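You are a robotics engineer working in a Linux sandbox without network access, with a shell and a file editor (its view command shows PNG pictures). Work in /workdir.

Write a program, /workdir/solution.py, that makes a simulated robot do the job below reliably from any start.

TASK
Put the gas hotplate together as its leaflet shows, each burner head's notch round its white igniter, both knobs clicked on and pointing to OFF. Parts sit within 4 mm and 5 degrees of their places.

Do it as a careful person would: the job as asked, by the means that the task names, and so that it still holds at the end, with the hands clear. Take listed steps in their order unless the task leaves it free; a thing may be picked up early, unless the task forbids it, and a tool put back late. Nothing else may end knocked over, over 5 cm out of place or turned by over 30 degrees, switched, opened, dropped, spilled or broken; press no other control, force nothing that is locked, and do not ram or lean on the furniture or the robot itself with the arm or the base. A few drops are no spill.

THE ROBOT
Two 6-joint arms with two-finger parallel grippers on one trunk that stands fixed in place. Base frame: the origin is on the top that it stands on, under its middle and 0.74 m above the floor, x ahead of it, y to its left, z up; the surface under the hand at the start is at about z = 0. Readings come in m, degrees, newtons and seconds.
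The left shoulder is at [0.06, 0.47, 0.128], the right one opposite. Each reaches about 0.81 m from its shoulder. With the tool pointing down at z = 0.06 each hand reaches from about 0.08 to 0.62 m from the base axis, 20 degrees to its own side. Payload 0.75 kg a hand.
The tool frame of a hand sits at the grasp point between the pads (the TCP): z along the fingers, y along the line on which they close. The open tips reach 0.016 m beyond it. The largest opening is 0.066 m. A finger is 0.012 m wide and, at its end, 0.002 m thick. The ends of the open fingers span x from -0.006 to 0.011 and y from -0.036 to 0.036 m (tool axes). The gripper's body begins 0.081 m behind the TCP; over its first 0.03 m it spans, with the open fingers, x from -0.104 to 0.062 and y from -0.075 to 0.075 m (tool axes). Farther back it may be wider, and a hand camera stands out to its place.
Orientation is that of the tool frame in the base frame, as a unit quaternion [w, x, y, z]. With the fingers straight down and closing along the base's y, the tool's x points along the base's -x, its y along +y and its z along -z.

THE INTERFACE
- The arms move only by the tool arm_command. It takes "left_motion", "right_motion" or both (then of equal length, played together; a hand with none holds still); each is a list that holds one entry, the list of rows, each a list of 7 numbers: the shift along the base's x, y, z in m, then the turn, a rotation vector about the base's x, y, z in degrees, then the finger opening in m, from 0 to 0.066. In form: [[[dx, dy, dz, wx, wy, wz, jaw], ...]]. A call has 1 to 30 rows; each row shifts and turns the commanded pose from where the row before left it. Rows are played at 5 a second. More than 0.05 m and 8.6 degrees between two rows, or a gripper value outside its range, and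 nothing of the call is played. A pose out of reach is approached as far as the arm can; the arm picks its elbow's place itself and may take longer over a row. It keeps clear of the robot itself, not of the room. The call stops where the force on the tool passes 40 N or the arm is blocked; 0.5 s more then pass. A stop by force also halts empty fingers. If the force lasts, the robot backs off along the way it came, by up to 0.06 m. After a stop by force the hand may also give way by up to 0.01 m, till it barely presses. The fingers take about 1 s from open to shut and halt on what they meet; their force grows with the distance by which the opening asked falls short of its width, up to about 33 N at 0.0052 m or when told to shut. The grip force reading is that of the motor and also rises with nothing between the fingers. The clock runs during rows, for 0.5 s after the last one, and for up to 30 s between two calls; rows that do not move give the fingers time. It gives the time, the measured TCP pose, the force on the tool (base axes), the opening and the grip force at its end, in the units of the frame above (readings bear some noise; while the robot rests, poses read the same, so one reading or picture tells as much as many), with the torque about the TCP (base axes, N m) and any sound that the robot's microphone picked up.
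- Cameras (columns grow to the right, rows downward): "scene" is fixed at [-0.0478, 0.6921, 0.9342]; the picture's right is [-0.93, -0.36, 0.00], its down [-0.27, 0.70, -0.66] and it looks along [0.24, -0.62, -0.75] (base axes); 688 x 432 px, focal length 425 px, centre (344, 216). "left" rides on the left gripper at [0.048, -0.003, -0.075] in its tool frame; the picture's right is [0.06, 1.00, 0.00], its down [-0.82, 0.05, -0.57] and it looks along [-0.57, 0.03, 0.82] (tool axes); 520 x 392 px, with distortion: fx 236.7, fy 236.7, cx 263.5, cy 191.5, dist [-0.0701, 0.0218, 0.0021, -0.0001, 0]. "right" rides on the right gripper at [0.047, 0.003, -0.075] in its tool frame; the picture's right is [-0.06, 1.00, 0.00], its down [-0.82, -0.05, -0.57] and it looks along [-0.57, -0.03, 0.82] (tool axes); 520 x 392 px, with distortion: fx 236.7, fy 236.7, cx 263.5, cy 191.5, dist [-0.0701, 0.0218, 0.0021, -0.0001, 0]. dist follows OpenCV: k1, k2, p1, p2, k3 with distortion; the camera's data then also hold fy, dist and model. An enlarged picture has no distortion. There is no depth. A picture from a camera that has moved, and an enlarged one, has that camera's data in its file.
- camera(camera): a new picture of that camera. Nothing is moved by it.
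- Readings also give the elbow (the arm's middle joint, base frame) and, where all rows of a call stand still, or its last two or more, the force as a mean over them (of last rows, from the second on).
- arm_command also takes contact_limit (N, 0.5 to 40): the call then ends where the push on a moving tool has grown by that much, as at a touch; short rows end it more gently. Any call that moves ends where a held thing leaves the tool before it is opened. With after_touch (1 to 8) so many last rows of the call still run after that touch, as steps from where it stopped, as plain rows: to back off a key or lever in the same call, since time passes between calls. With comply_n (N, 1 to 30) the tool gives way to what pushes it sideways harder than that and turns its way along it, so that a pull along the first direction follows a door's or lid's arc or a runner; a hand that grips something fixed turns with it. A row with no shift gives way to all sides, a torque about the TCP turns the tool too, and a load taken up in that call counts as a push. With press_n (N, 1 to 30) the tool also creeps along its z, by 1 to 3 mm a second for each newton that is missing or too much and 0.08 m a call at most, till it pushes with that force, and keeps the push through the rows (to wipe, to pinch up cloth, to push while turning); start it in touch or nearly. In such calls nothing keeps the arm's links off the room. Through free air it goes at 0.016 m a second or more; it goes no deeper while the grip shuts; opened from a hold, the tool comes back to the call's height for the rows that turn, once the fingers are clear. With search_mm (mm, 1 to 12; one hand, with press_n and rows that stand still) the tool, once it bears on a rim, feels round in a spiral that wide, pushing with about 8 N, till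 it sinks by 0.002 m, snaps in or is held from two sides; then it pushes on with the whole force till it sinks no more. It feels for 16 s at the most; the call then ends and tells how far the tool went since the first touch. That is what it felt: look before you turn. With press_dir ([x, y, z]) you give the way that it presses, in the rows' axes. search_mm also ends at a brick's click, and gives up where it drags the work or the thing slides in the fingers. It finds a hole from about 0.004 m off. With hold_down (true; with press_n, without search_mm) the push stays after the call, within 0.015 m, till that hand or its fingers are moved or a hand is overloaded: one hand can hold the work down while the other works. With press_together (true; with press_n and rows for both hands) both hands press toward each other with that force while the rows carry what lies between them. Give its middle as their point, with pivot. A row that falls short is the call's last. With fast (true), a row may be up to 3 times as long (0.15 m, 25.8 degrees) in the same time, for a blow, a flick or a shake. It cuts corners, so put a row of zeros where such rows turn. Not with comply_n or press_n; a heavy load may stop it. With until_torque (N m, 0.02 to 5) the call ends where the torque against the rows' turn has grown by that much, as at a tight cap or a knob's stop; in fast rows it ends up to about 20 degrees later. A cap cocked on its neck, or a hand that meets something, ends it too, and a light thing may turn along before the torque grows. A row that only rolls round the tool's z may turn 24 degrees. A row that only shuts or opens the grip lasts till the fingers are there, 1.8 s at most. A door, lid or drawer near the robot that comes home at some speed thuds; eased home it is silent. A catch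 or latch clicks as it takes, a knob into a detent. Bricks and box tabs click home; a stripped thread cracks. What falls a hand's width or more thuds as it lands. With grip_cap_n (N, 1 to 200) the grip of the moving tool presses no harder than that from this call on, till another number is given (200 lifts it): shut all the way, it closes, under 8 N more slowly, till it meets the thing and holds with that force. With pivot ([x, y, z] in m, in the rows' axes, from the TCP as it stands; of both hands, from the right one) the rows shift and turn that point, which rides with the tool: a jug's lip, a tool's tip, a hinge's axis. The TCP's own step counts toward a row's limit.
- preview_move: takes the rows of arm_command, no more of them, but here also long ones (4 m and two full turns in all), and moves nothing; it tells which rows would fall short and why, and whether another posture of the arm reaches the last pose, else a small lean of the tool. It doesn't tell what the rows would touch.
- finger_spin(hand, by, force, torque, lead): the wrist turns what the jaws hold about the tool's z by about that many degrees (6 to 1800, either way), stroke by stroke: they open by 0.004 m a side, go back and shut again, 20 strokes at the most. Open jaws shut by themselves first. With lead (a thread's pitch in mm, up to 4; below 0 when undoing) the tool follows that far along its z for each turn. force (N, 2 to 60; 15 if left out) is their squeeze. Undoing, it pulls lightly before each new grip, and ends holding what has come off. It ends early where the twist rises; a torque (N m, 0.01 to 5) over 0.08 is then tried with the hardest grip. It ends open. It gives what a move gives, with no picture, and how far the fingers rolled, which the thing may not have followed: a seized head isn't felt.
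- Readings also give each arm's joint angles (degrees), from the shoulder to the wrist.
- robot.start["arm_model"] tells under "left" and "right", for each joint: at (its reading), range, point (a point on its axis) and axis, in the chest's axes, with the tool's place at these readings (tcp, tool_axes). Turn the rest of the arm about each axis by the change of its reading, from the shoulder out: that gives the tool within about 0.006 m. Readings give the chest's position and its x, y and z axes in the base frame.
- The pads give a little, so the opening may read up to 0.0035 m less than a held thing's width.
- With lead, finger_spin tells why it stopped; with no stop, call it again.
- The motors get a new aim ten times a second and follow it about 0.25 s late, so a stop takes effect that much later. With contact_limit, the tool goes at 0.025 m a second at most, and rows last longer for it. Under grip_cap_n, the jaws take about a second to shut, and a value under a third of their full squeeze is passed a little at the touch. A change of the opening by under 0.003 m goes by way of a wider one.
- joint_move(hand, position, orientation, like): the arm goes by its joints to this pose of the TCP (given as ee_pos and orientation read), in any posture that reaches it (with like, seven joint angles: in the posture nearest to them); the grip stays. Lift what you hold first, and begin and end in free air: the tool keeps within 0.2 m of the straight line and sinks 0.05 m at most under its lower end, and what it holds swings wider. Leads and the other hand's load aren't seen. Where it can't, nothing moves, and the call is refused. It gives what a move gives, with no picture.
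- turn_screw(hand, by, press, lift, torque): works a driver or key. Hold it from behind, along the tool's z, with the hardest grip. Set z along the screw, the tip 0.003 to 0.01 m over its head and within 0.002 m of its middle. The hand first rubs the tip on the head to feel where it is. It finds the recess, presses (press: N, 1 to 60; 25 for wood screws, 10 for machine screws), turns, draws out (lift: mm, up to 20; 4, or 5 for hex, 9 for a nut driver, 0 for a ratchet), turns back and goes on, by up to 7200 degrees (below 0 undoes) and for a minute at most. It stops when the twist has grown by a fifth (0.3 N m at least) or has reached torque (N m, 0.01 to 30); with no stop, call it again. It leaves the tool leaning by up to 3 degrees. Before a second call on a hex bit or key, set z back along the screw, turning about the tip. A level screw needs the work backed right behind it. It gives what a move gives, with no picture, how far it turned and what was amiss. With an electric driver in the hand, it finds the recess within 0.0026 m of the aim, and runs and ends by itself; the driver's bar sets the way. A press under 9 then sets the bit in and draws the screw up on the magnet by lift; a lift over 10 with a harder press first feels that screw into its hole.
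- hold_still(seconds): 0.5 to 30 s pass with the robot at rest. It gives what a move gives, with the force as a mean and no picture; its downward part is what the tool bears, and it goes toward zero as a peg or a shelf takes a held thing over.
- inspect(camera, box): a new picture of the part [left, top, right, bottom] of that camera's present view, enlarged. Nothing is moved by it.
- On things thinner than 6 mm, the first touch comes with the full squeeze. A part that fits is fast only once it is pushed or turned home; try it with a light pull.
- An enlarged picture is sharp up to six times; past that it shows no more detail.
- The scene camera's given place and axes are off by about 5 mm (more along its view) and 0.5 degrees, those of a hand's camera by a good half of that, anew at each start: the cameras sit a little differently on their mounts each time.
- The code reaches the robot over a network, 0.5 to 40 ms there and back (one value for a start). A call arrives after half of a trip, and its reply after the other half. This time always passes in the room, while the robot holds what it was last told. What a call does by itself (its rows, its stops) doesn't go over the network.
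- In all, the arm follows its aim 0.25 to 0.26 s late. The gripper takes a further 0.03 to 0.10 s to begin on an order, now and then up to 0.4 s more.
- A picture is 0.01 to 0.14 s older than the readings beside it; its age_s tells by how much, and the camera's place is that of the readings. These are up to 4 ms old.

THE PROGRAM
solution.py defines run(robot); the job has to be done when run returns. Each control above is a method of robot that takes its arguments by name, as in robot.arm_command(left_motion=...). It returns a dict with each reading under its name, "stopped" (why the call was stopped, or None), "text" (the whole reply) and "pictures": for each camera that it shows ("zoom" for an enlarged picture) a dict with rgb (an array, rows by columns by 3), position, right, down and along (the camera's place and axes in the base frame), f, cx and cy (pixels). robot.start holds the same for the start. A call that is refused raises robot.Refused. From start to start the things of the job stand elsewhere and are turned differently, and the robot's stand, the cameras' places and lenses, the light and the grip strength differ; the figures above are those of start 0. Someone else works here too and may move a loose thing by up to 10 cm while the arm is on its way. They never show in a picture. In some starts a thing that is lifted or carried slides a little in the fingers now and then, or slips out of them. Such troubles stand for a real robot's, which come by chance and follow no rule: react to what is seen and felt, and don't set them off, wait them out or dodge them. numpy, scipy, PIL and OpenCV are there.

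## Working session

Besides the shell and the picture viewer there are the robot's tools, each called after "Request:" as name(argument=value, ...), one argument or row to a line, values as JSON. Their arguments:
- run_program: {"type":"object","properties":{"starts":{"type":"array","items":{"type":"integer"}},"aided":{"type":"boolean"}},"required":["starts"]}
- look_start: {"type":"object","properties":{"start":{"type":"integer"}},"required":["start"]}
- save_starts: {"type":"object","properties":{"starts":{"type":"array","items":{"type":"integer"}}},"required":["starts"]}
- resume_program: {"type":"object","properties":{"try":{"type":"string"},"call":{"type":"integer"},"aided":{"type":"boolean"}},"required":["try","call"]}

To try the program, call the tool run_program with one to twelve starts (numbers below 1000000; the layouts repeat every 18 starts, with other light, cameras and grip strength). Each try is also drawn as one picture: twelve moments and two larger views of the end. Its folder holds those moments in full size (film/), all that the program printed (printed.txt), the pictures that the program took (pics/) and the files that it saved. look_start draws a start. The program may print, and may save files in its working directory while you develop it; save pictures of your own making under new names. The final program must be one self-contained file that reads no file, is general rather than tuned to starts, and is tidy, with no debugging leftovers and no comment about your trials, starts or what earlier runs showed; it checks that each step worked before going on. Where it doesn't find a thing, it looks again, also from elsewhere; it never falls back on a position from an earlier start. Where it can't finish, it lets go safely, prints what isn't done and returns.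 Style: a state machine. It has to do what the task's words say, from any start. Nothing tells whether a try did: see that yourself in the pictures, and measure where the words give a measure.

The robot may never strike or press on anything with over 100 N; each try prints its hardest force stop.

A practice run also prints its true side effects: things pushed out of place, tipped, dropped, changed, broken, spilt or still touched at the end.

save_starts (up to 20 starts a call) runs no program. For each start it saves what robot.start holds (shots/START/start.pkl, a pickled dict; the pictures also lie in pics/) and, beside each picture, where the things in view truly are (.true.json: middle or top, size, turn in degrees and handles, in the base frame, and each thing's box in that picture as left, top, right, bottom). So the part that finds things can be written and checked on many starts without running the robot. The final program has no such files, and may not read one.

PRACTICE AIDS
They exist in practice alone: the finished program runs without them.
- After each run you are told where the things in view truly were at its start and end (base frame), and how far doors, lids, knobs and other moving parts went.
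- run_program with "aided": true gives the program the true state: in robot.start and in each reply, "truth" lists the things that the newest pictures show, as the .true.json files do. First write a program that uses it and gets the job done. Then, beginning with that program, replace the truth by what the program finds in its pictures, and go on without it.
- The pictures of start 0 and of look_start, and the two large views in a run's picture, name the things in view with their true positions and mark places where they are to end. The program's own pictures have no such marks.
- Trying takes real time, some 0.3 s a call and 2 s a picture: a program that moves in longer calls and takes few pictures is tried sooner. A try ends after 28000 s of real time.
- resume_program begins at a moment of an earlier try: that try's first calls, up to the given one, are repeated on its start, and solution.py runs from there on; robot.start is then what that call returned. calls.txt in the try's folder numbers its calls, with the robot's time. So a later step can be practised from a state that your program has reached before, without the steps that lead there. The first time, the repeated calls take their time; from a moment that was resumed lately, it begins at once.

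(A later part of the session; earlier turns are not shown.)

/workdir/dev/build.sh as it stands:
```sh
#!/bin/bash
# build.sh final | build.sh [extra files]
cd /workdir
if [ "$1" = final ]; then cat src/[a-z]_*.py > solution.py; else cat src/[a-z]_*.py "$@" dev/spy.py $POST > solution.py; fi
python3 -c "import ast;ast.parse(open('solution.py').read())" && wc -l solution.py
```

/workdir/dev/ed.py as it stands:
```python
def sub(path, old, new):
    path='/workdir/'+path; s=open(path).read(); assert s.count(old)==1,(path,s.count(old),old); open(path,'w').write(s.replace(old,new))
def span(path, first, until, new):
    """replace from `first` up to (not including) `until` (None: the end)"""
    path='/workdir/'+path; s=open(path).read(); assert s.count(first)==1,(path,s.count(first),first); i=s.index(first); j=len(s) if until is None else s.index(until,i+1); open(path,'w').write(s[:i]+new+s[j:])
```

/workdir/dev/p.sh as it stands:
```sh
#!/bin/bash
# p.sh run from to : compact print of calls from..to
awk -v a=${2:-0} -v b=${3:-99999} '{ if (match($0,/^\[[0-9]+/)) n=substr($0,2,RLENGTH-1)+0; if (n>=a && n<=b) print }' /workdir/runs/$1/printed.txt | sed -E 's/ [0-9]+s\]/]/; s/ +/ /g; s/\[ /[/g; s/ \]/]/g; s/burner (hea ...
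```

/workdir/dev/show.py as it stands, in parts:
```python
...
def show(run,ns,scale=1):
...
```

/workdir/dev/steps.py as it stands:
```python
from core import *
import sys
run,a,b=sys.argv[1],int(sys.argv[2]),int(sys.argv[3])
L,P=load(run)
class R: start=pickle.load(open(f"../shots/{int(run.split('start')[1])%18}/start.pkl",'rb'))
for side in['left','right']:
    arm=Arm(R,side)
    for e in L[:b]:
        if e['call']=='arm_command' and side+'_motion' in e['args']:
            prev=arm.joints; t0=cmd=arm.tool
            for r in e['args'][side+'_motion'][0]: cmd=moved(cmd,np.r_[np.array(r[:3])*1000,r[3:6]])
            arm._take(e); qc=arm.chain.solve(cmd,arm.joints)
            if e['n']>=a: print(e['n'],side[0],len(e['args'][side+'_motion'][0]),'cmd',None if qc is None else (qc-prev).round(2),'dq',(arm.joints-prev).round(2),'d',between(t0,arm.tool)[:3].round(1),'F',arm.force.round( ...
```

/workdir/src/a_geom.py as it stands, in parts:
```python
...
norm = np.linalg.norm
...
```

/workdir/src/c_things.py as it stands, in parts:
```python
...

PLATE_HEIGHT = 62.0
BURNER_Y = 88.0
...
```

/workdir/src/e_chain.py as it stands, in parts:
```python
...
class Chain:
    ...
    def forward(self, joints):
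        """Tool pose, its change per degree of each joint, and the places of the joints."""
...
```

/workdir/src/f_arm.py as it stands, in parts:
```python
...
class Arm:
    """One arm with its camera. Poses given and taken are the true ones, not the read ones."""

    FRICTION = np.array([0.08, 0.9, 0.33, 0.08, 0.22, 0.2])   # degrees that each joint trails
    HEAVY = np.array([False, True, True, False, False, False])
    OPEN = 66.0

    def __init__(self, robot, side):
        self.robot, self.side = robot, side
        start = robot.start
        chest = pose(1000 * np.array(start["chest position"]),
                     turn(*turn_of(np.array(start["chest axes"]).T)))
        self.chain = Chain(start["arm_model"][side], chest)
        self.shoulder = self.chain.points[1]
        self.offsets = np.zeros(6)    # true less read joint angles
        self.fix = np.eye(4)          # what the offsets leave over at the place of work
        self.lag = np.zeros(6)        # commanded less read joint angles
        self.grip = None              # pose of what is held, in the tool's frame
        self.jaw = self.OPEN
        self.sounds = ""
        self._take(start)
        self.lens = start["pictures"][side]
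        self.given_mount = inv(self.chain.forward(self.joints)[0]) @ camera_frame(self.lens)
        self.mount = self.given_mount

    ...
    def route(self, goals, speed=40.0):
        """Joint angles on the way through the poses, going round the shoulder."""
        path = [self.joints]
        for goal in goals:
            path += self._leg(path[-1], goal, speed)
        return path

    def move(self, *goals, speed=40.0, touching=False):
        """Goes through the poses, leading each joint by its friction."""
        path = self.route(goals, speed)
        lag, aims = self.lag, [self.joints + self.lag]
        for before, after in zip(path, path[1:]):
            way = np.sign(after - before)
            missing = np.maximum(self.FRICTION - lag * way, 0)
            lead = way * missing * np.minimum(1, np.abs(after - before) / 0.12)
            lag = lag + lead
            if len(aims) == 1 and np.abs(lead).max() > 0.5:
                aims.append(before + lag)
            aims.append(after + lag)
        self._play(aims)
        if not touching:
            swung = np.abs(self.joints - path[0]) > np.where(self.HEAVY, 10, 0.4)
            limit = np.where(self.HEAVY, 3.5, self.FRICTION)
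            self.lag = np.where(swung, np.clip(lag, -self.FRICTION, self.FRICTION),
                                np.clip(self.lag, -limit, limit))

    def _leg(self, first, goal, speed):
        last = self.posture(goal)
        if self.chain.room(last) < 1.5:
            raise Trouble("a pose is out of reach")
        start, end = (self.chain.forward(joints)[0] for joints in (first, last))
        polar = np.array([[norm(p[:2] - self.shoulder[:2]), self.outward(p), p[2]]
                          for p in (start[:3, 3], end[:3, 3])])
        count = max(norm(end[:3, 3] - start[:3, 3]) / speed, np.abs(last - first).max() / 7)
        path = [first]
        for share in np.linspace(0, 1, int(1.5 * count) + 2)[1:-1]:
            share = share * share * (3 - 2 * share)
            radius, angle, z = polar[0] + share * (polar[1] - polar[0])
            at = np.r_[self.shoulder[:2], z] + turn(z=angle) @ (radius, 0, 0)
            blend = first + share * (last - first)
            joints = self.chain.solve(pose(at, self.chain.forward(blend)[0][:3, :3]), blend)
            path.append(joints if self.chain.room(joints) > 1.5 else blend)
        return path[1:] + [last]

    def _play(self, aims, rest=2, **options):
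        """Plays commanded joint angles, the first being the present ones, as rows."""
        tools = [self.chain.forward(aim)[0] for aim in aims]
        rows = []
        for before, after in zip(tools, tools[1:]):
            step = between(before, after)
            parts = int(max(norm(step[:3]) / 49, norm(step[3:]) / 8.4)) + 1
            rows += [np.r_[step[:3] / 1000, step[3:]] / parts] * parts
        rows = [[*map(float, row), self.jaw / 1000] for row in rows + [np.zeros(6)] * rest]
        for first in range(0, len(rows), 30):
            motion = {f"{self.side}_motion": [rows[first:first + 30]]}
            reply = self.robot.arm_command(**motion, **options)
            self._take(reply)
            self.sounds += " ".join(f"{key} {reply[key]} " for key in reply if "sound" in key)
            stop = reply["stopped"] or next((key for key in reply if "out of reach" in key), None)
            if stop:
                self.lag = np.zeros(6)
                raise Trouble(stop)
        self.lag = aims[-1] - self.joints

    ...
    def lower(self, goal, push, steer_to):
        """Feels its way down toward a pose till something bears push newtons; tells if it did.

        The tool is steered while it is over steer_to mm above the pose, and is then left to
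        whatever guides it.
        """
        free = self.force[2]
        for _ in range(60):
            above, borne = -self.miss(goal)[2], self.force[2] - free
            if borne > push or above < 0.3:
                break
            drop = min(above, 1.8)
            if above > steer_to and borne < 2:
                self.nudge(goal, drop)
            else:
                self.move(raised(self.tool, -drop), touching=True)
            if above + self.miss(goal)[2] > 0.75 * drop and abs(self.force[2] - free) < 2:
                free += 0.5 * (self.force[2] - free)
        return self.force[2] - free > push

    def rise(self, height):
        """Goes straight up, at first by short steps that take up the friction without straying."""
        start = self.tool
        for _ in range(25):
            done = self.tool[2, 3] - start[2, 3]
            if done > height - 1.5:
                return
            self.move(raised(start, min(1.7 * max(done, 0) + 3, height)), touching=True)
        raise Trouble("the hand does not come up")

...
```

```bash
cd /workdir/dev && python3 - <<'EOF'
from ed import *
A='src/f_arm.py'
sub(A,'[0.08, 0.9, 0.33, 0.08, 0.22, 0.2])  ','[0.12, 0.8, 0.33, 0.1, 0.13, 0.12]) ')
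sub(A,'self.lag = np.zeros(6)        # commanded less read joint angles','self.lag = np.zeros(6)        # commanded less read joint angles, apart from the sag')
span(A,'    def move(self','    def _leg','''    def move(self, *goals, speed=40.0):
        """Goes through the poses; a joint that turns back is led by its friction."""
        path = self.route(goals, speed)
        lag, aims = self.lag, [self.joints + self.lag]
        for before, after in zip(path, path[1:]):
            way = np.sign(after - before)
            missing = np.maximum(self.FRICTION - lag * way, 0)
            lead = way * missing * np.minimum(1, np.abs(after - before) / 0.15)
            lag = lag + lead
            if len(aims) == 1 and np.abs(lead).max() > 0.5:
                aims.append(before + lag)
            aims.append(after + lag)
        self._play(aims)
        wanted, short = path[-1] - path[0], path[-1] - self.joints
        followed = (short * np.sign(wanted) < 0.3 * np.abs(wanted)) & (np.abs(wanted) > 0.03)
        self.lag = np.where(followed, lag, self.lag)
        swung = np.abs(self.joints - path[0]) > 3
        self.lag = np.where(swung, np.clip(lag, -self.FRICTION, self.FRICTION), self.lag)

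''')
sub(A,'''    def _play(self, aims, rest=2, **options):
        """Plays commanded joint angles, the first being the present ones, as rows."""
        tools = [self.chain.forward(aim)[0] for aim in aims]
''','''    def _sag(self, joints):
        """Degrees by which the arm's weight bends each joint."""
        tool, _, points = self.chain.forward(joints)
        wrist, tip = (norm(point[:2] - self.shoulder[:2]) for point in (points[4], tool[:3, 3]))
        return np.array([0, wrist / 420, 0.3, 0, (tip - wrist) / 230, 0])

    def _play(self, aims, rest=2, **options):
        """Plays commanded joint angles, the first being the present ones, as rows."""
        tools = [self.chain.forward(aim - self._sag(aim))[0] for aim in aims]
''')
sub(A,'-drop), touching=True)','-drop))')
sub(A,'height)), touching=True)','height)))')
EOF
./p.sh 009_start11 223 275; ./p.sh 009_start11 335 402| grep -v -E "grip|meas.*tilt 0$"; python3 show.py 009_start11 225-270
```

```text
[223] meas pan sup 0.93 317 at [371. -53.5 50.9] yaw 105.2 tilt 0.2 d [-0.4 -0.8 0.9 0.1 0.2 -0.] | T [1.1 0.5 -2.1] yaw 0.0 tilt 0
[223] off target [0.2 -1.7 -0.1 0.1 0.2 -0.1] seated -1
[223] CHOOSE
[223] APPROACH head left burner 1 from [437. 541. -5.] to [370. 124. 60.] cost 2.26 lean 0 yaws -78 0
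[226] meas head sup 0.96 277 at [433.1 540.4 -1.7] yaw -79.0 tilt 0.3 d [-4. -0.6 2.9 -0.2 0.2 -0.7] | T [-4.9 1.4 -1.7] yaw 0.0 tilt 0
[231] meas head sup 0.97 276 at [432.9 540.5 -1.3] yaw -79.1 tilt 0.3 d [-0.2 0.1 0.4 -0.1 -0.3 -0.1] | T [-5.1 1.6 -1.3] yaw -0.1 tilt 0
[238] meas head sup 0.95 272 at [432.9 540.6 -1.4] yaw -79.2 tilt 0.2 d [-0. 0.1 -0. -0.1 -0.2 -0.1] | T [-5.1 1.6 -1.4] yaw -0.2 tilt 0
[238] GRASP
[243] lower 12.6/2 10.1/2 6.6/2 4.5/2 0.6/2 0.1/2 stray 2.38
[250] rise 0.0/0 3.0/-3 8.5/-3 18.4/-4 24.5/-4 stray 0.96
[251] meas head sup 0.92 235 at [429.9 539.9 23.4] yaw -78.6 tilt 0.3 d [-2.5 0.1 0.3 -0.1 -0.3 0.7] | T [-5.2 1.9 -1.6] yaw 0.4 tilt 0
[251] grip vs plan [-1.8 0.2 -0.3 -1.2 -0.1 -0.8] gap 38.6
[251] CARRY
[254] ALIGN
[256] meas head sup 0.91 235 at [373.1 127.3 93.6] yaw 0.4 tilt 3.0 d [0. 0. 0.1 0. -0.1 -0.] | T [-0.8 0.7 -2.4] yaw 0.4 tilt 3
[256] grip vs plan [-1.7 0.2 -0.4 -1.1 -0. -0.8] gap 38.6
[256] bearings True sup 0.87 645 [0.83 0.03 -0.28 -0.07 0.02 0.04]
[260] meas head sup 0.93 235 at [369. 122.2 90.1] yaw 0.3 tilt 2.5 d [0. -0. -0. -0.1 -0.2 0.1] | T [0.3 -0.1 -2.9] yaw 0.3 tilt 3
[260] grip vs plan [-1.7 0.2 -0.3 -1.2 0.2 -0.9] gap 38.6
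[260] bearings True sup 0.87 641 [-0.01 0.6 0.15 -0.04 0.04 -0.03]
[267] meas head sup 0.9 235 at [370.3 122.5 79.2] yaw 0.2 tilt 0.4 d [-0. 0. 0. 0.1 0.2 -0.1] | T [0.2 1.5 -1.8] yaw 0.2 tilt 0
[267] grip vs plan [-1.7 0.2 -0.3 -1.2 0. -0.8] gap 38.6
[267] bearings True sup 0.88 611 [-0.03 -0.22 -0.23 0. -0.02 0.04]
[335] lower 20.7/-0 15.6/3 15.1/12 stray 6.52
[335] miss [5.86 -4.08 -11.13 2. 1.5 -0.12] gap 38.6
[335] RELEASE
[342] rise 0.0/-0 5.3/-1 11.0/-3 23.7/-3 34.6/-3 stray 2.54
[342] VERIFY
[344] bearings True sup 0.89 575 [-0.37 -0.19 0.25 0.05 0. 0.01]
[345] meas head sup 0.33 278 at [365.7 126.7 75.] yaw 0.2 tilt 7.0 d [2.5 -2.6 4.2 -3.1 -6.3 -0.2] | T [4.6 3.2 7.9] yaw -2.8 tilt 36
[345] off target [-4.1 2.4 15.3 -3.1 -6.3 -0.3] seated 0
[345] CHOOSE
[345] APPROACH head left burner 1 from [366. 127. 75.] to [370. 124. 60.] cost 2.47 lean 0 yaws 0 0
[347] SURVEY
[401] CHOOSE
[401] APPROACH head left burner 0 from [567. 331. -5.] to [138. 10. 0.] cost 4.66 lean 0 yaws -82 90
```

View /workdir/pics/m1.png

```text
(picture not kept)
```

```bash
cd /workdir && grep -n "touching\|_sag\|FRICTION =" src/*.py
dev/build.sh
```

```text
src/f_arm.py:8:    FRICTION = np.array([0.12, 0.8, 0.33, 0.1, 0.13, 0.12])  # degrees that each joint trails
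src/f_arm.py:129:    def _sag(self, joints):
src/f_arm.py:137:        tools = [self.chain.forward(aim - self._sag(aim))[0] for aim in aims]
1684 solution.py
```

```bash
cd /workdir && sed -i 's/^PLATE_HEIGHT = 62.0/PLATE_HEIGHT = 64.0/' src/c_things.py && dev/build.sh
```

```text
1684 solution.py
```

Request:
run_program(
  starts=[3,11,7],
  aided=true,
)

```text
start 3: the program ran to its end; ended at 383 s after 272 calls; force stops 0; side effects: none; picture: runs/010_start3/film.png
truly, at the start (base frame, m): drip pan middle [0.388, 0.223, 0.01], turned 125.0 degrees; burner head middle [0.411, 0.388, 0.01], turned -156.0 degrees; burner cap middle [0.309, 0.396, 0.008], turned -76.0 degrees; small grate middle [0.443, -0.369, 0.021], turned -67.0 degrees; drip pan middle [0.113, 0.158, 0.01], turned -72.0 degrees; burner head middle [0.572, 0.253, 0.01], turned 88.0 degrees; burner cap middle [0.611, -0.448, 0.008], turned -171.0 degrees; small grate middle [0.08, -0.31, 0.021], turned -84.0 degrees; red knob middle [0.283, -0.489, 0.014], turned 102.0 degrees; red knob middle [0.437, -0.548, 0.014], turned -55.0 degrees; gas hotplate middle [0.348, -0.065, 0.039], turned -90.0 degrees; hotplate leaflet middle [0.642, -0.032, 0.133], turned -92.0 degrees
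truly, at the end (base frame, m): drip pan middle [0.371, 0.021, 0.063], turned 164.0 degrees; burner head middle [0.411, 0.388, 0.01], turned -156.0 degrees; burner cap middle [0.309, 0.396, 0.008], turned -76.0 degrees; small grate middle [0.443, -0.369, 0.021], turned -67.0 degrees; drip pan middle [0.118, 0.091, 0.01], turned -41.0 degrees; burner head middle [0.572, 0.253, 0.01], turned 88.0 degrees; burner cap middle [0.611, -0.448, 0.008], turned -171.0 degrees; small grate middle [0.08, -0.31, 0.021], turned -84.0 degrees; red knob middle [0.283, -0.489, 0.014], turned 102.0 degrees; red knob middle [0.437, -0.548, 0.014], turned -55.0 degrees; linen tray middle [0.375, 0.82, 0.023], turned 0.0 degrees; coffee filter ring middle [0.355, -0.895, 0.013], turned -90.0 degrees
                                                                                                                                                                                                                                                                                                                                                                                                                                                                                                                                                                                                                                                                                                                                                                                                                                                                                                                                                                                                                                                                                                                                                                                                                                                                                                                                                                                                                                                                                                                                                                                                                                                                       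                                                                                                                                                                                                                                                                                                                                                                                                                                                                                                                                                                                                                                                                                                                                                                                                                                                                                                                           .

start 11: the program ran to its end; ended at 370 s after 269 calls; force stops 0; side effects: none; picture: runs/010_start11/film.png
truly, at the start (base frame, m): drip pan middle [0.393, 0.312, 0.01], turned -111.0 degrees; burner head middle [0.565, 0.33, 0.01], turned -7.0 degrees; burner cap middle [0.525, 0.432, 0.008], turned 67.0 degrees; small grate middle [0.47, -0.305, 0.021], turned 152.0 degrees; drip pan middle [0.077, 0.241, 0.01], turned -106.0 degrees; burner head middle [0.438, 0.539, 0.01], turned -169.0 degrees; burner cap middle [0.437, -0.488, 0.008], turned -74.0 degrees; small grate middle [0.145, -0.256, 0.021], turned -179.0 degrees; red knob middle [0.335, -0.447, 0.014], turned 178.0 degrees; red knob middle [0.204, -0.409, 0.014], turned -56.0 degrees; gas hotplate middle [0.348, 0.035, 0.039], turned -90.0 degrees; hotplate leaflet middle [0.618, 0.038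, 0.133], turned -93.0 degrees
truly, at the end (base frame, m): drip pan middle [0.372, 0.122, 0.063], turned -146.0 degrees; burner head middle [0.565, 0.33, 0.01], turned -7.0 degrees; burner cap middle [0.525, 0.432, 0.008], turned 67.0 degrees; small grate middle [0.47, -0.305, 0.021], turned 152.0 degrees; drip pan middle [0.422, -0.371, 0.033], turned -27.0 degrees; burner head middle [0.438, 0.539, 0.01], turned -169.0 degrees; burner cap middle [0.437, -0.488, 0.008], turned -74.0 degrees; small grate middle [0.145, -0.256, 0.021], turned -179.0 degrees; red knob middle [0.335, -0.447, 0.014], turned 178.0 degrees; red knob middle [0.204, -0.409, 0.014], turned -56.0 degrees; coffee filter ring middle [0.355, -0.795, 0.013], turned -90.0 degrees; linen tray middle [0.375, 0.92, 0.023], turned 0.0 degrees
                                                                                                                                                                                                                                                                                                                                                                                                                                                                                                                                                                                                                                                                                                                                                                                                                                                                                                                                                                                                                                                                                                                                                                                                                                                                                                                                                                                                                                                                                                                                                                                                                                      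                                                                                                                                                                                                                                                                                                                                                                                                                                                                                                                                                                                                                                                                                                                                                                                                                                                                                                                                                            .

start 7: the program ran to its end; ended at 864 s after 648 calls; force stops 0; side effects: none; picture: runs/010_start7/film.png
truly, at the start (base frame, m): drip pan middle [0.47, 0.383, 0.01], turned -87.0 degrees; burner head middle [0.462, 0.544, 0.01], turned -65.0 degrees; burner cap middle [0.226, 0.468, 0.008], turned -105.0 degrees; small grate middle [0.364, -0.237, 0.021], turned 85.0 degrees; drip pan middle [0.069, 0.188, 0.01], turned -1.0 degrees; burner head middle [0.186, 0.563, 0.01], turned -24.0 degrees; burner cap middle [0.225, -0.468, 0.008], turned 140.0 degrees; small grate middle [0.187, -0.261, 0.021], turned 170.0 degrees; red knob middle [0.408, -0.393, 0.014], turned 128.0 degrees; red knob middle [0.477, -0.389, 0.014], turned -47.0 degrees; gas hotplate middle [0.298, 0.035, 0.039], turned -90.0 degrees; hotplate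 leaflet middle [0.559, -0.034, 0.133], turned -89.0 degrees
truly, at the end (base frame, m): drip pan middle [0.319, -0.052, 0.063], turned 132.0 degrees; burner head middle [0.32, 0.124, 0.072], turned -89.0 degrees; burner cap middle [0.32, 0.124, 0.084], turned -149.0 degrees; small grate middle [0.364, -0.237, 0.021], turned 85.0 degrees; drip pan middle [0.32, 0.122, 0.063], turned 41.0 degrees; burner head middle [0.32, -0.053, 0.072], turned -89.0 degrees; burner cap middle [0.32, -0.054, 0.084], turned -176.0 degrees; small grate middle [0.187, -0.26, 0.021], turned 170.0 degrees; red knob middle [0.408, -0.393, 0.014], turned 128.0 degrees; red knob middle [0.477, -0.389, 0.014], turned -47.0 degrees; coffee filter ring middle [0.305, -0.795, 0.013], turned -90.0 degrees; coffee basket middle [0.355, -0.915, 0.023], turned -90.0 degrees; linen tray middle [0.325, 0.92, 0.023], turned 0.0 degrees; pump stem middle [0.235, -0.985, 0.08], turned -90.0 degrees
                                                                                                                                                                                                                                                                                                                                                                                                                                                                                                                                                                                                                                                                                                                                                                                                                                                                                                                                                                                                                                                                                                                                                                                                                                                                                                                                                                                                                                                                         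                                                                                                                                                                                                                                                                                                                                                                                                                                                                                                                                                                                                                                                                                                                                                                                                                                                                                                                                                                                                                                                                                                                         .
```

```bash
cd /workdir; dev/p.sh 010_start3 225 | head -30; echo; dev/p.sh 010_start11 | grep -A300 CHOOSE | grep -v -E "meas|grip vs|bearings T|GRASP|CARRY|CHOOSE|VERIFY|RELEASE|INSERT" | tail -28; echo;  dev/p.sh 010_start7 470
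```

```text
[230] lower 24.5/1 22.7/1 21.3/1 19.7/2 17.7/2 15.7/2 14.0/2 12.3/2 12.0/6 stray 1.07
[230] miss [-0.11 0.34 0.07 -0.07 0.07 -0.13] gap 2.5
[230] RELEASE
[237] rise 0.0/-1 5.8/-3 13.4/-4 24.8/-3 31.8/-3 stray 3.37
[237] VERIFY
[239] meas pan sup 0.9 286 at [125.7 88.8 0.1] yaw 29.4 tilt 0.3 d [-0.3 0.3 -1.8 0.1 -0.3 0.] | T [5.7 1.7 0.1] yaw 0.0 tilt 0
[239] off target [-0.3 -1.2 0.1 0. 0. 0.] seated 0
[239] CHOOSE
[239] APPROACH pan right burner -1 from [126. 89. 0.] to [372. -154. 53.] cost 3.23 lean 0 yaws -166 -136
[243] meas pan sup 0.94 320 at [124.5 88.9 1.4] yaw 29.4 tilt 0.1 d [-1.2 0.2 1.3 0.1 -0.1 -0.] | T [4.5 1.9 1.4] yaw 0.0 tilt 0
[249] meas pan sup 0.93 280 at [124.4 89.3 1.3] yaw 29.4 tilt 0.2 d [-0. 0.4 -0.1 0.2 0. -0.] | T [4.4 2.3 1.3] yaw 0.0 tilt 0
[254] meas pan sup 0.91 226 at [124.2 89. 1.5] yaw 29.4 tilt 0.2 d [-0.2 -0.3 0.2 0.1 0.1 0.] | T [4.2 2. 1.5] yaw 0.0 tilt 0
[254] GRASP
[263] lower 8.1/1 6.7/1 4.5/1 3.6/1 1.9/2 0.6/1 -0.7/3 stray 3.28
[268] REPLY {'stopped in row 4 (right hand)': 'the held thing left the tool; the commanded pose is now the measured one'}
[268] rise 0.0/-0 5.1/-3 stray 4.87
GRASP: stopped in row 4 (right hand): the held thing left the tool; the commanded pose is now the measured one
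[268] RECOVER
[268] FINISH
real 354 s, cpu 53 s, pictures 80
. .

[99] APPROACH pan left burner 1 from [391. 313. 1.] to [370. 124. 53.] cost 3.07 lean 0 yaws 165 135
[117] lower 10.8/2 8.9/2 7.4/2 5.8/2 2.7/2 1.8/3 -0.5/2 stray 0.82
[124] rise 0.0/-0 5.1/-4 10.6/-4 21.6/-4 24.6/-4 stray 1.15
[127] ALIGN
[140] miss [0.02 0.23 -27.78 -0.08 0.1 0.05] gap 1.7
[159] lower 31.9/-0 31.7/0 29.5/0 29.1/0 28.0/1 26.6/2 24.6/2 22.7/2 21.0/1 19.1/1 17.5/1 15.3/2 13.3/2 12.7/1 10.9/1 8.5/1 7.5/2 5.6/2 4.5/4 4.4/13 stray 1.33
[159] miss [-1.01 -0.03 -0.35 0.31 0.24 -0.18] gap 1.7
[165] rise 0.0/-1 14.3/-3 26.5/-3 29.0/-3 stray 2.93
[168] off target [1.8 -1. 0.2 0.2 -0.1 0.2] seated 1
[168] APPROACH pan left burner -1 from [76. 241. -0.] to [371. -52. 53.] cost 3.72 lean 0 yaws 105 -150
[187] lower 11.3/3 8.4/3 7.1/3 5.4/2 3.9/3 2.3/3 -0.4/3 stray 1.4
[194] rise 0.0/-0 4.7/-4 11.8/-4 22.9/-4 25.1/-5 stray 2.52
[197] ALIGN
[211] miss [0.6 0.06 -28.57 0.11 0.28 0.03] gap 1.6
[230] lower 32.4/1 30.2/1 30.8/-3 25.5/1 24.0/0 22.2/-1 22.2/1 19.3/0 17.2/0 15.1/0 15.2/-1 15.2/1 11.3/0 10.3/1 10.2/1 6.6/1 6.3/1 4.1/2 4.1/3 3.9/8 stray 1.85
[230] miss [-0.38 -0.09 -0.82 0.74 0.58 0.06] gap 1.5
[235] rise 0.0/-0 18.8/-1 30.0/-3 stray 2.84
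[238] off target [0.2 -1.7 4.4 -5.6 -1.6 -0.1] seated 0
[238] APPROACH pan right burner -1 from [371. -54. 57.] to [371. -52. 53.] cost 3.62 lean 0 yaws -180 -180
[260] lower 9.5/0 8.0/1 6.5/2 4.2/2 2.1/2 1.8/1 0.1/2 stray 1.14
[267] rise 0.0/-0 7.7/-3 9.3/-3 20.1/-3 25.0/-4 stray 1.7
[268] RECOVER
[268] FINISH
real 350 s, cpu 48 s, pictures 87
. .

[471] bearings True sup 0.85 572 [0.16 0.01 -0.08 0.05 0.03 0.03]
[472] meas head sup 0.9 276 at [320.8 -52. 61.4] yaw 0.1 tilt 0.5 d [-1.8 0.2 -4. 0.4 -0.3 0.3] | T [0.8 1. -0.6] yaw -0.9 tilt 0
[472] off target [0.2 0.2 -0.3 0.4 -0.3 0.4] seated -1
[472] CHOOSE
[472] APPROACH cap left burner 1 from [230. 468. -2.] to [321. 124. 77.] cost 2.04 lean 0 yaws -180 135
[477] meas cap sup 0.96 144 at [229.6 468.3 -2.1] yaw 0.0 tilt 0.6 d [-0.2 -0.2 0.3 -0.2 -0.4 -0.] | T [3.5 0.3 -2.6] yaw 0.0 tilt 0
[482] meas cap sup 0.98 143 at [229.7 468.8 -1.3] yaw 0.0 tilt 0.5 d [0.1 0.5 0.7 0.1 -0.5 -0.] | T [3.6 0.8 -1.8] yaw 0.0 tilt 0
[487] meas cap sup 0.99 143 at [229.8 468.9 -1.3] yaw 0.0 tilt 0.5 d [0.1 0.1 0. 0.1 -0.5 -0.] | T [3.8 0.9 -1.8] yaw 0.0 tilt 0
[487] GRASP
[497] lower 16.4/3 14.4/3 12.7/3 10.9/3 9.3/3 7.6/4 5.9/3 3.9/3 1.9/3 0.4/3 -0.8/2 stray 1.68
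[503] rise 0.0/-1 6.8/-6 14.7/-5 24.9/-5 stray 4.46
[504] meas cap sup 0.97 114 at [230.1 466.5 23.3] yaw -0.2 tilt 1.0 d [0.8 -2.5 0.1 -0.1 -1.3 -0.] | T [4. 0.5 -2.2] yaw 0.0 tilt 0
[504] grip vs plan [-0.5 0. 0.5 0.2 -1.3 -0.4] gap 43.4
[504] CARRY
[506] ALIGN
[508] meas cap sup 0.94 114 at [322.2 124.5 110.4] yaw -45.3 tilt 0.5 d [-0.1 0.1 0. 0.2 0.4 0.] | T [2.2 0.5 -1.1] yaw 0.0 tilt 1
[508] grip vs plan [-0.3 0. 0.5 0.3 -0.9 -0.4] gap 43.4
[508] bearings True sup 0.98 553 [-0.39 0.05 -0.17 -0.01 -0.13 0.03]
[514] meas cap sup 0.74 108 at [320.5 125.4 97.5] yaw -45.0 tilt 2.0 d [-0.3 -0. 4.1 -2. -1.3 0.] | T [1.4 0.7 2.] yaw 0.0 tilt 1
[514] grip vs plan [-0. -0.2 -3.6 0.8 -3.2 -0.4] gap 43.4
[514] bearings True sup 0.94 529 [0.36 0. 0.2 0.02 0. -0.02]
[521] meas cap sup 0.97 114 at [321.2 124.6 80.7] yaw -45.3 tilt 1.9 d [0.5 0.1 -4.3 1.9 0.2 -0.] | T [2.2 0.3 -1.8] yaw 0.0 tilt 4
[521] grip vs plan [-0.6 0.2 0.6 -0.4 -1.8 -0.5] gap 43.4
[521] bearings True sup 0.95 519 [-0.15 -0.03 -0.02 -0.03 -0.01 0.01]
[521] miss [0.12 -0.16 -4.01 -1.77 -0.61 0.08] gap 43.4
[521] INSERT
[526] lower 7.9/1 6.6/2 4.4/2 3.0/2 2.3/4 1.3/9 stray 1.39
[526] miss [-0.38 0.6 2.59 -1.64 -0.42 0.11] gap 43.4
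[526] RELEASE
[533] rise 0.0/-1 5.6/-2 8.6/-3 17.2/-3 30.2/-4 stray 1.9
[533] VERIFY
[535] bearings True sup 0.91 657 [-0.04 -0.09 -0.16 0.07 -0.06 -0.02]
[536] meas cap sup 0.95 139 at [321.4 124.1 73.8] yaw -45.2 tilt 1.2 d [-0.3 0.3 -0.7 -0.7 -1. 0.] | T [1.3 0.2 -2.7] yaw 0.0 tilt 0
[536] off target [0.3 -0.2 -2.9 -0.7 -1. 0.] seated 1
[536] CHOOSE
[536] APPROACH cap right burner -1 from [222. -468. -4.] to [321. -52. 77.] cost 2.10 lean 0 yaws -180 -135
[539] meas cap sup 0.83 145 at [224.3 -467.9 -5.5] yaw -0.0 tilt 0.9 d [2.2 -0.2 -1.7 -0.2 1.1 -0.] | T [-0.6 0.2 -6.] yaw 0.0 tilt 0
[544] meas cap sup 0.71 144 at [224.5 -467.4 -4.2] yaw -0.0 tilt 1.1 d [0.2 0.4 1.3 -0. 1.1 -0.] | T [-0.4 0.6 -4.7] yaw 0.0 tilt 0
[549] meas cap sup 0.76 144 at [224.9 -468.2 -3.9] yaw 0.0 tilt 0.8 d [0.4 -0.8 0.3 0.5 0.6 0.] | T [-0.1 -0.2 -4.4] yaw 0.0 tilt 0
[549] GRASP
[558] lower 15.8/2 14.3/2 11.9/2 10.5/3 8.6/2 6.1/2 4.8/2 3.6/2 1.7/3 0.5/8 stray 1.7
[564] rise 0.0/-0 9.6/-5 18.6/-4 25.3/-4 stray 4.88
[565] meas cap sup 0.96 118 at [224.5 -468.9 23.] yaw 0.1 tilt 1.2 d [-1.1 -0.7 2.1 -0.4 -1.4 0.] | T [-1.6 0.1 -2.5] yaw 0.0 tilt 0
[565] grip vs plan [3.8 -0.3 3.5 0.6 -0.8 -0.3] gap 43.4
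[565] CARRY
[567] ALIGN
[569] meas cap sup 0.99 118 at [320.6 -50.8 109.3] yaw 44.6 tilt 0.5 d [0. -0. 0.1 0. 0.1 0.] | T [1.7 1.2 -2.2] yaw 0.0 tilt 2
[569] grip vs plan [3.8 -0.3 3.4 0.6 -0.8 -0.3] gap 43.4
[569] bearings True sup 0.94 538 [-0.94 -0.39 -0.12 0.1 -0.11 0.02]
[576] meas cap sup 0.92 119 at [320.4 -51.6 95.8] yaw 44.5 tilt 0.7 d [-0.2 0. 0.3 0.2 0.6 0.] | T [0.5 0.4 -1.7] yaw 0.0 tilt 2
[576] grip vs plan [4. -0.2 3.1 -0. -0.5 -0.3] gap 43.4
[576] bearings True sup 0.94 536 [0.4 0.34 -0.02 -0.05 0.09 0.03]
[580] meas cap sup 0.94 119 at [320.7 -52.6 85.9] yaw 44.6 tilt 0.8 d [-0.1 -0.2 0.2 -0.7 0. -0.] | T [0.7 0.5 -1.6] yaw 0.0 tilt 1
[580] grip vs plan [4.1 -0.3 3. 0.4 0. -0.3] gap 43.4
[580] bearings True sup 0.93 508 [-0.28 -0.2 -0.14 0.08 -0.06 -0.03]
[590] miss [0.05 0.06 -10.13 0.31 -0.07 0.1] gap 43.4
[590] INSERT
[602] lower 14.1/-1 12.1/-1 12.5/-1 12.0/0 8.9/0 7.8/1 7.6/0 7.0/4 6.4/2 4.1/2 3.0/1 2.6/3 1.7/11 stray 3.44
[602] miss [0.68 0.47 2.26 -0.04 -0.08 0.28] gap 43.4
[602] RELEASE
[608] rise 0.0/-0 14.8/-2 24.5/-2 32.0/-1 stray 6.83
[608] VERIFY
[610] bearings True sup 0.89 535 [0.8 0.24 0.27 -0.13 0.17 0.01]
[611] meas cap sup 0.58 142 at [322. -54.5 77.7] yaw 44.5 tilt 3.7 d [-1.5 -7.1 -9.1 -3.6 -0.8 0.] | T [1.9 -0. 1.2] yaw 0.0 tilt 0
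[611] off target [1.3 -2.4 1. -3.6 -0.8 -0.2] seated -1
[611] CHOOSE
[611] APPROACH grate right burner -1 from [186. -260. -1.] to [321. -52. 56.] cost 3.36 lean 0 yaws -100 -90
[613] meas grate sup 0.89 340 at [186.1 -258.3 -0.9] yaw 80.0 tilt 0.3 d [0.2 1.3 0. -0.1 0. -0.2] | T [-0.9 2.8 -0.9] yaw -0.0 tilt 0
[617] meas grate sup 0.84 322 at [186.1 -258.6 -0.9] yaw 79.9 tilt 0.3 d [0.1 -0.3 0. -0.3 0.1 -0.1] | T [-0.8 2.5 -0.9] yaw -0.1 tilt 0
[623] meas grate sup 0.82 231 at [186.1 -258.6 -0.5] yaw 79.9 tilt 0.4 d [-0. -0. 0.4 -0.4 0.1 0.] | T [-0.8 2.5 -0.5] yaw -0.1 tilt 0
[623] GRASP
[639] lower 24.9/2 22.9/2 21.3/2 19.9/2 18.5/2 16.2/2 14.6/2 12.5/2 10.8/2 9.3/2 8.4/6 7.7/13 stray 1.58
[645] rise 0.0/-2 9.5/-3 19.6/-3 25.5/-3 stray 3.51
[646] meas grate sup 0.39 142 at [187.1 -258.1 25.] yaw 79.6 tilt 4.0 d [0.8 0.2 0.4 -3.9 0.2 0.] | T [0.3 3.4 25.] yaw -0.4 tilt 0
GRASP: the grate is not in the hand
[646] RECOVER
[646] FINISH
real 894 s, cpu 64 s, pictures 141
. .
```

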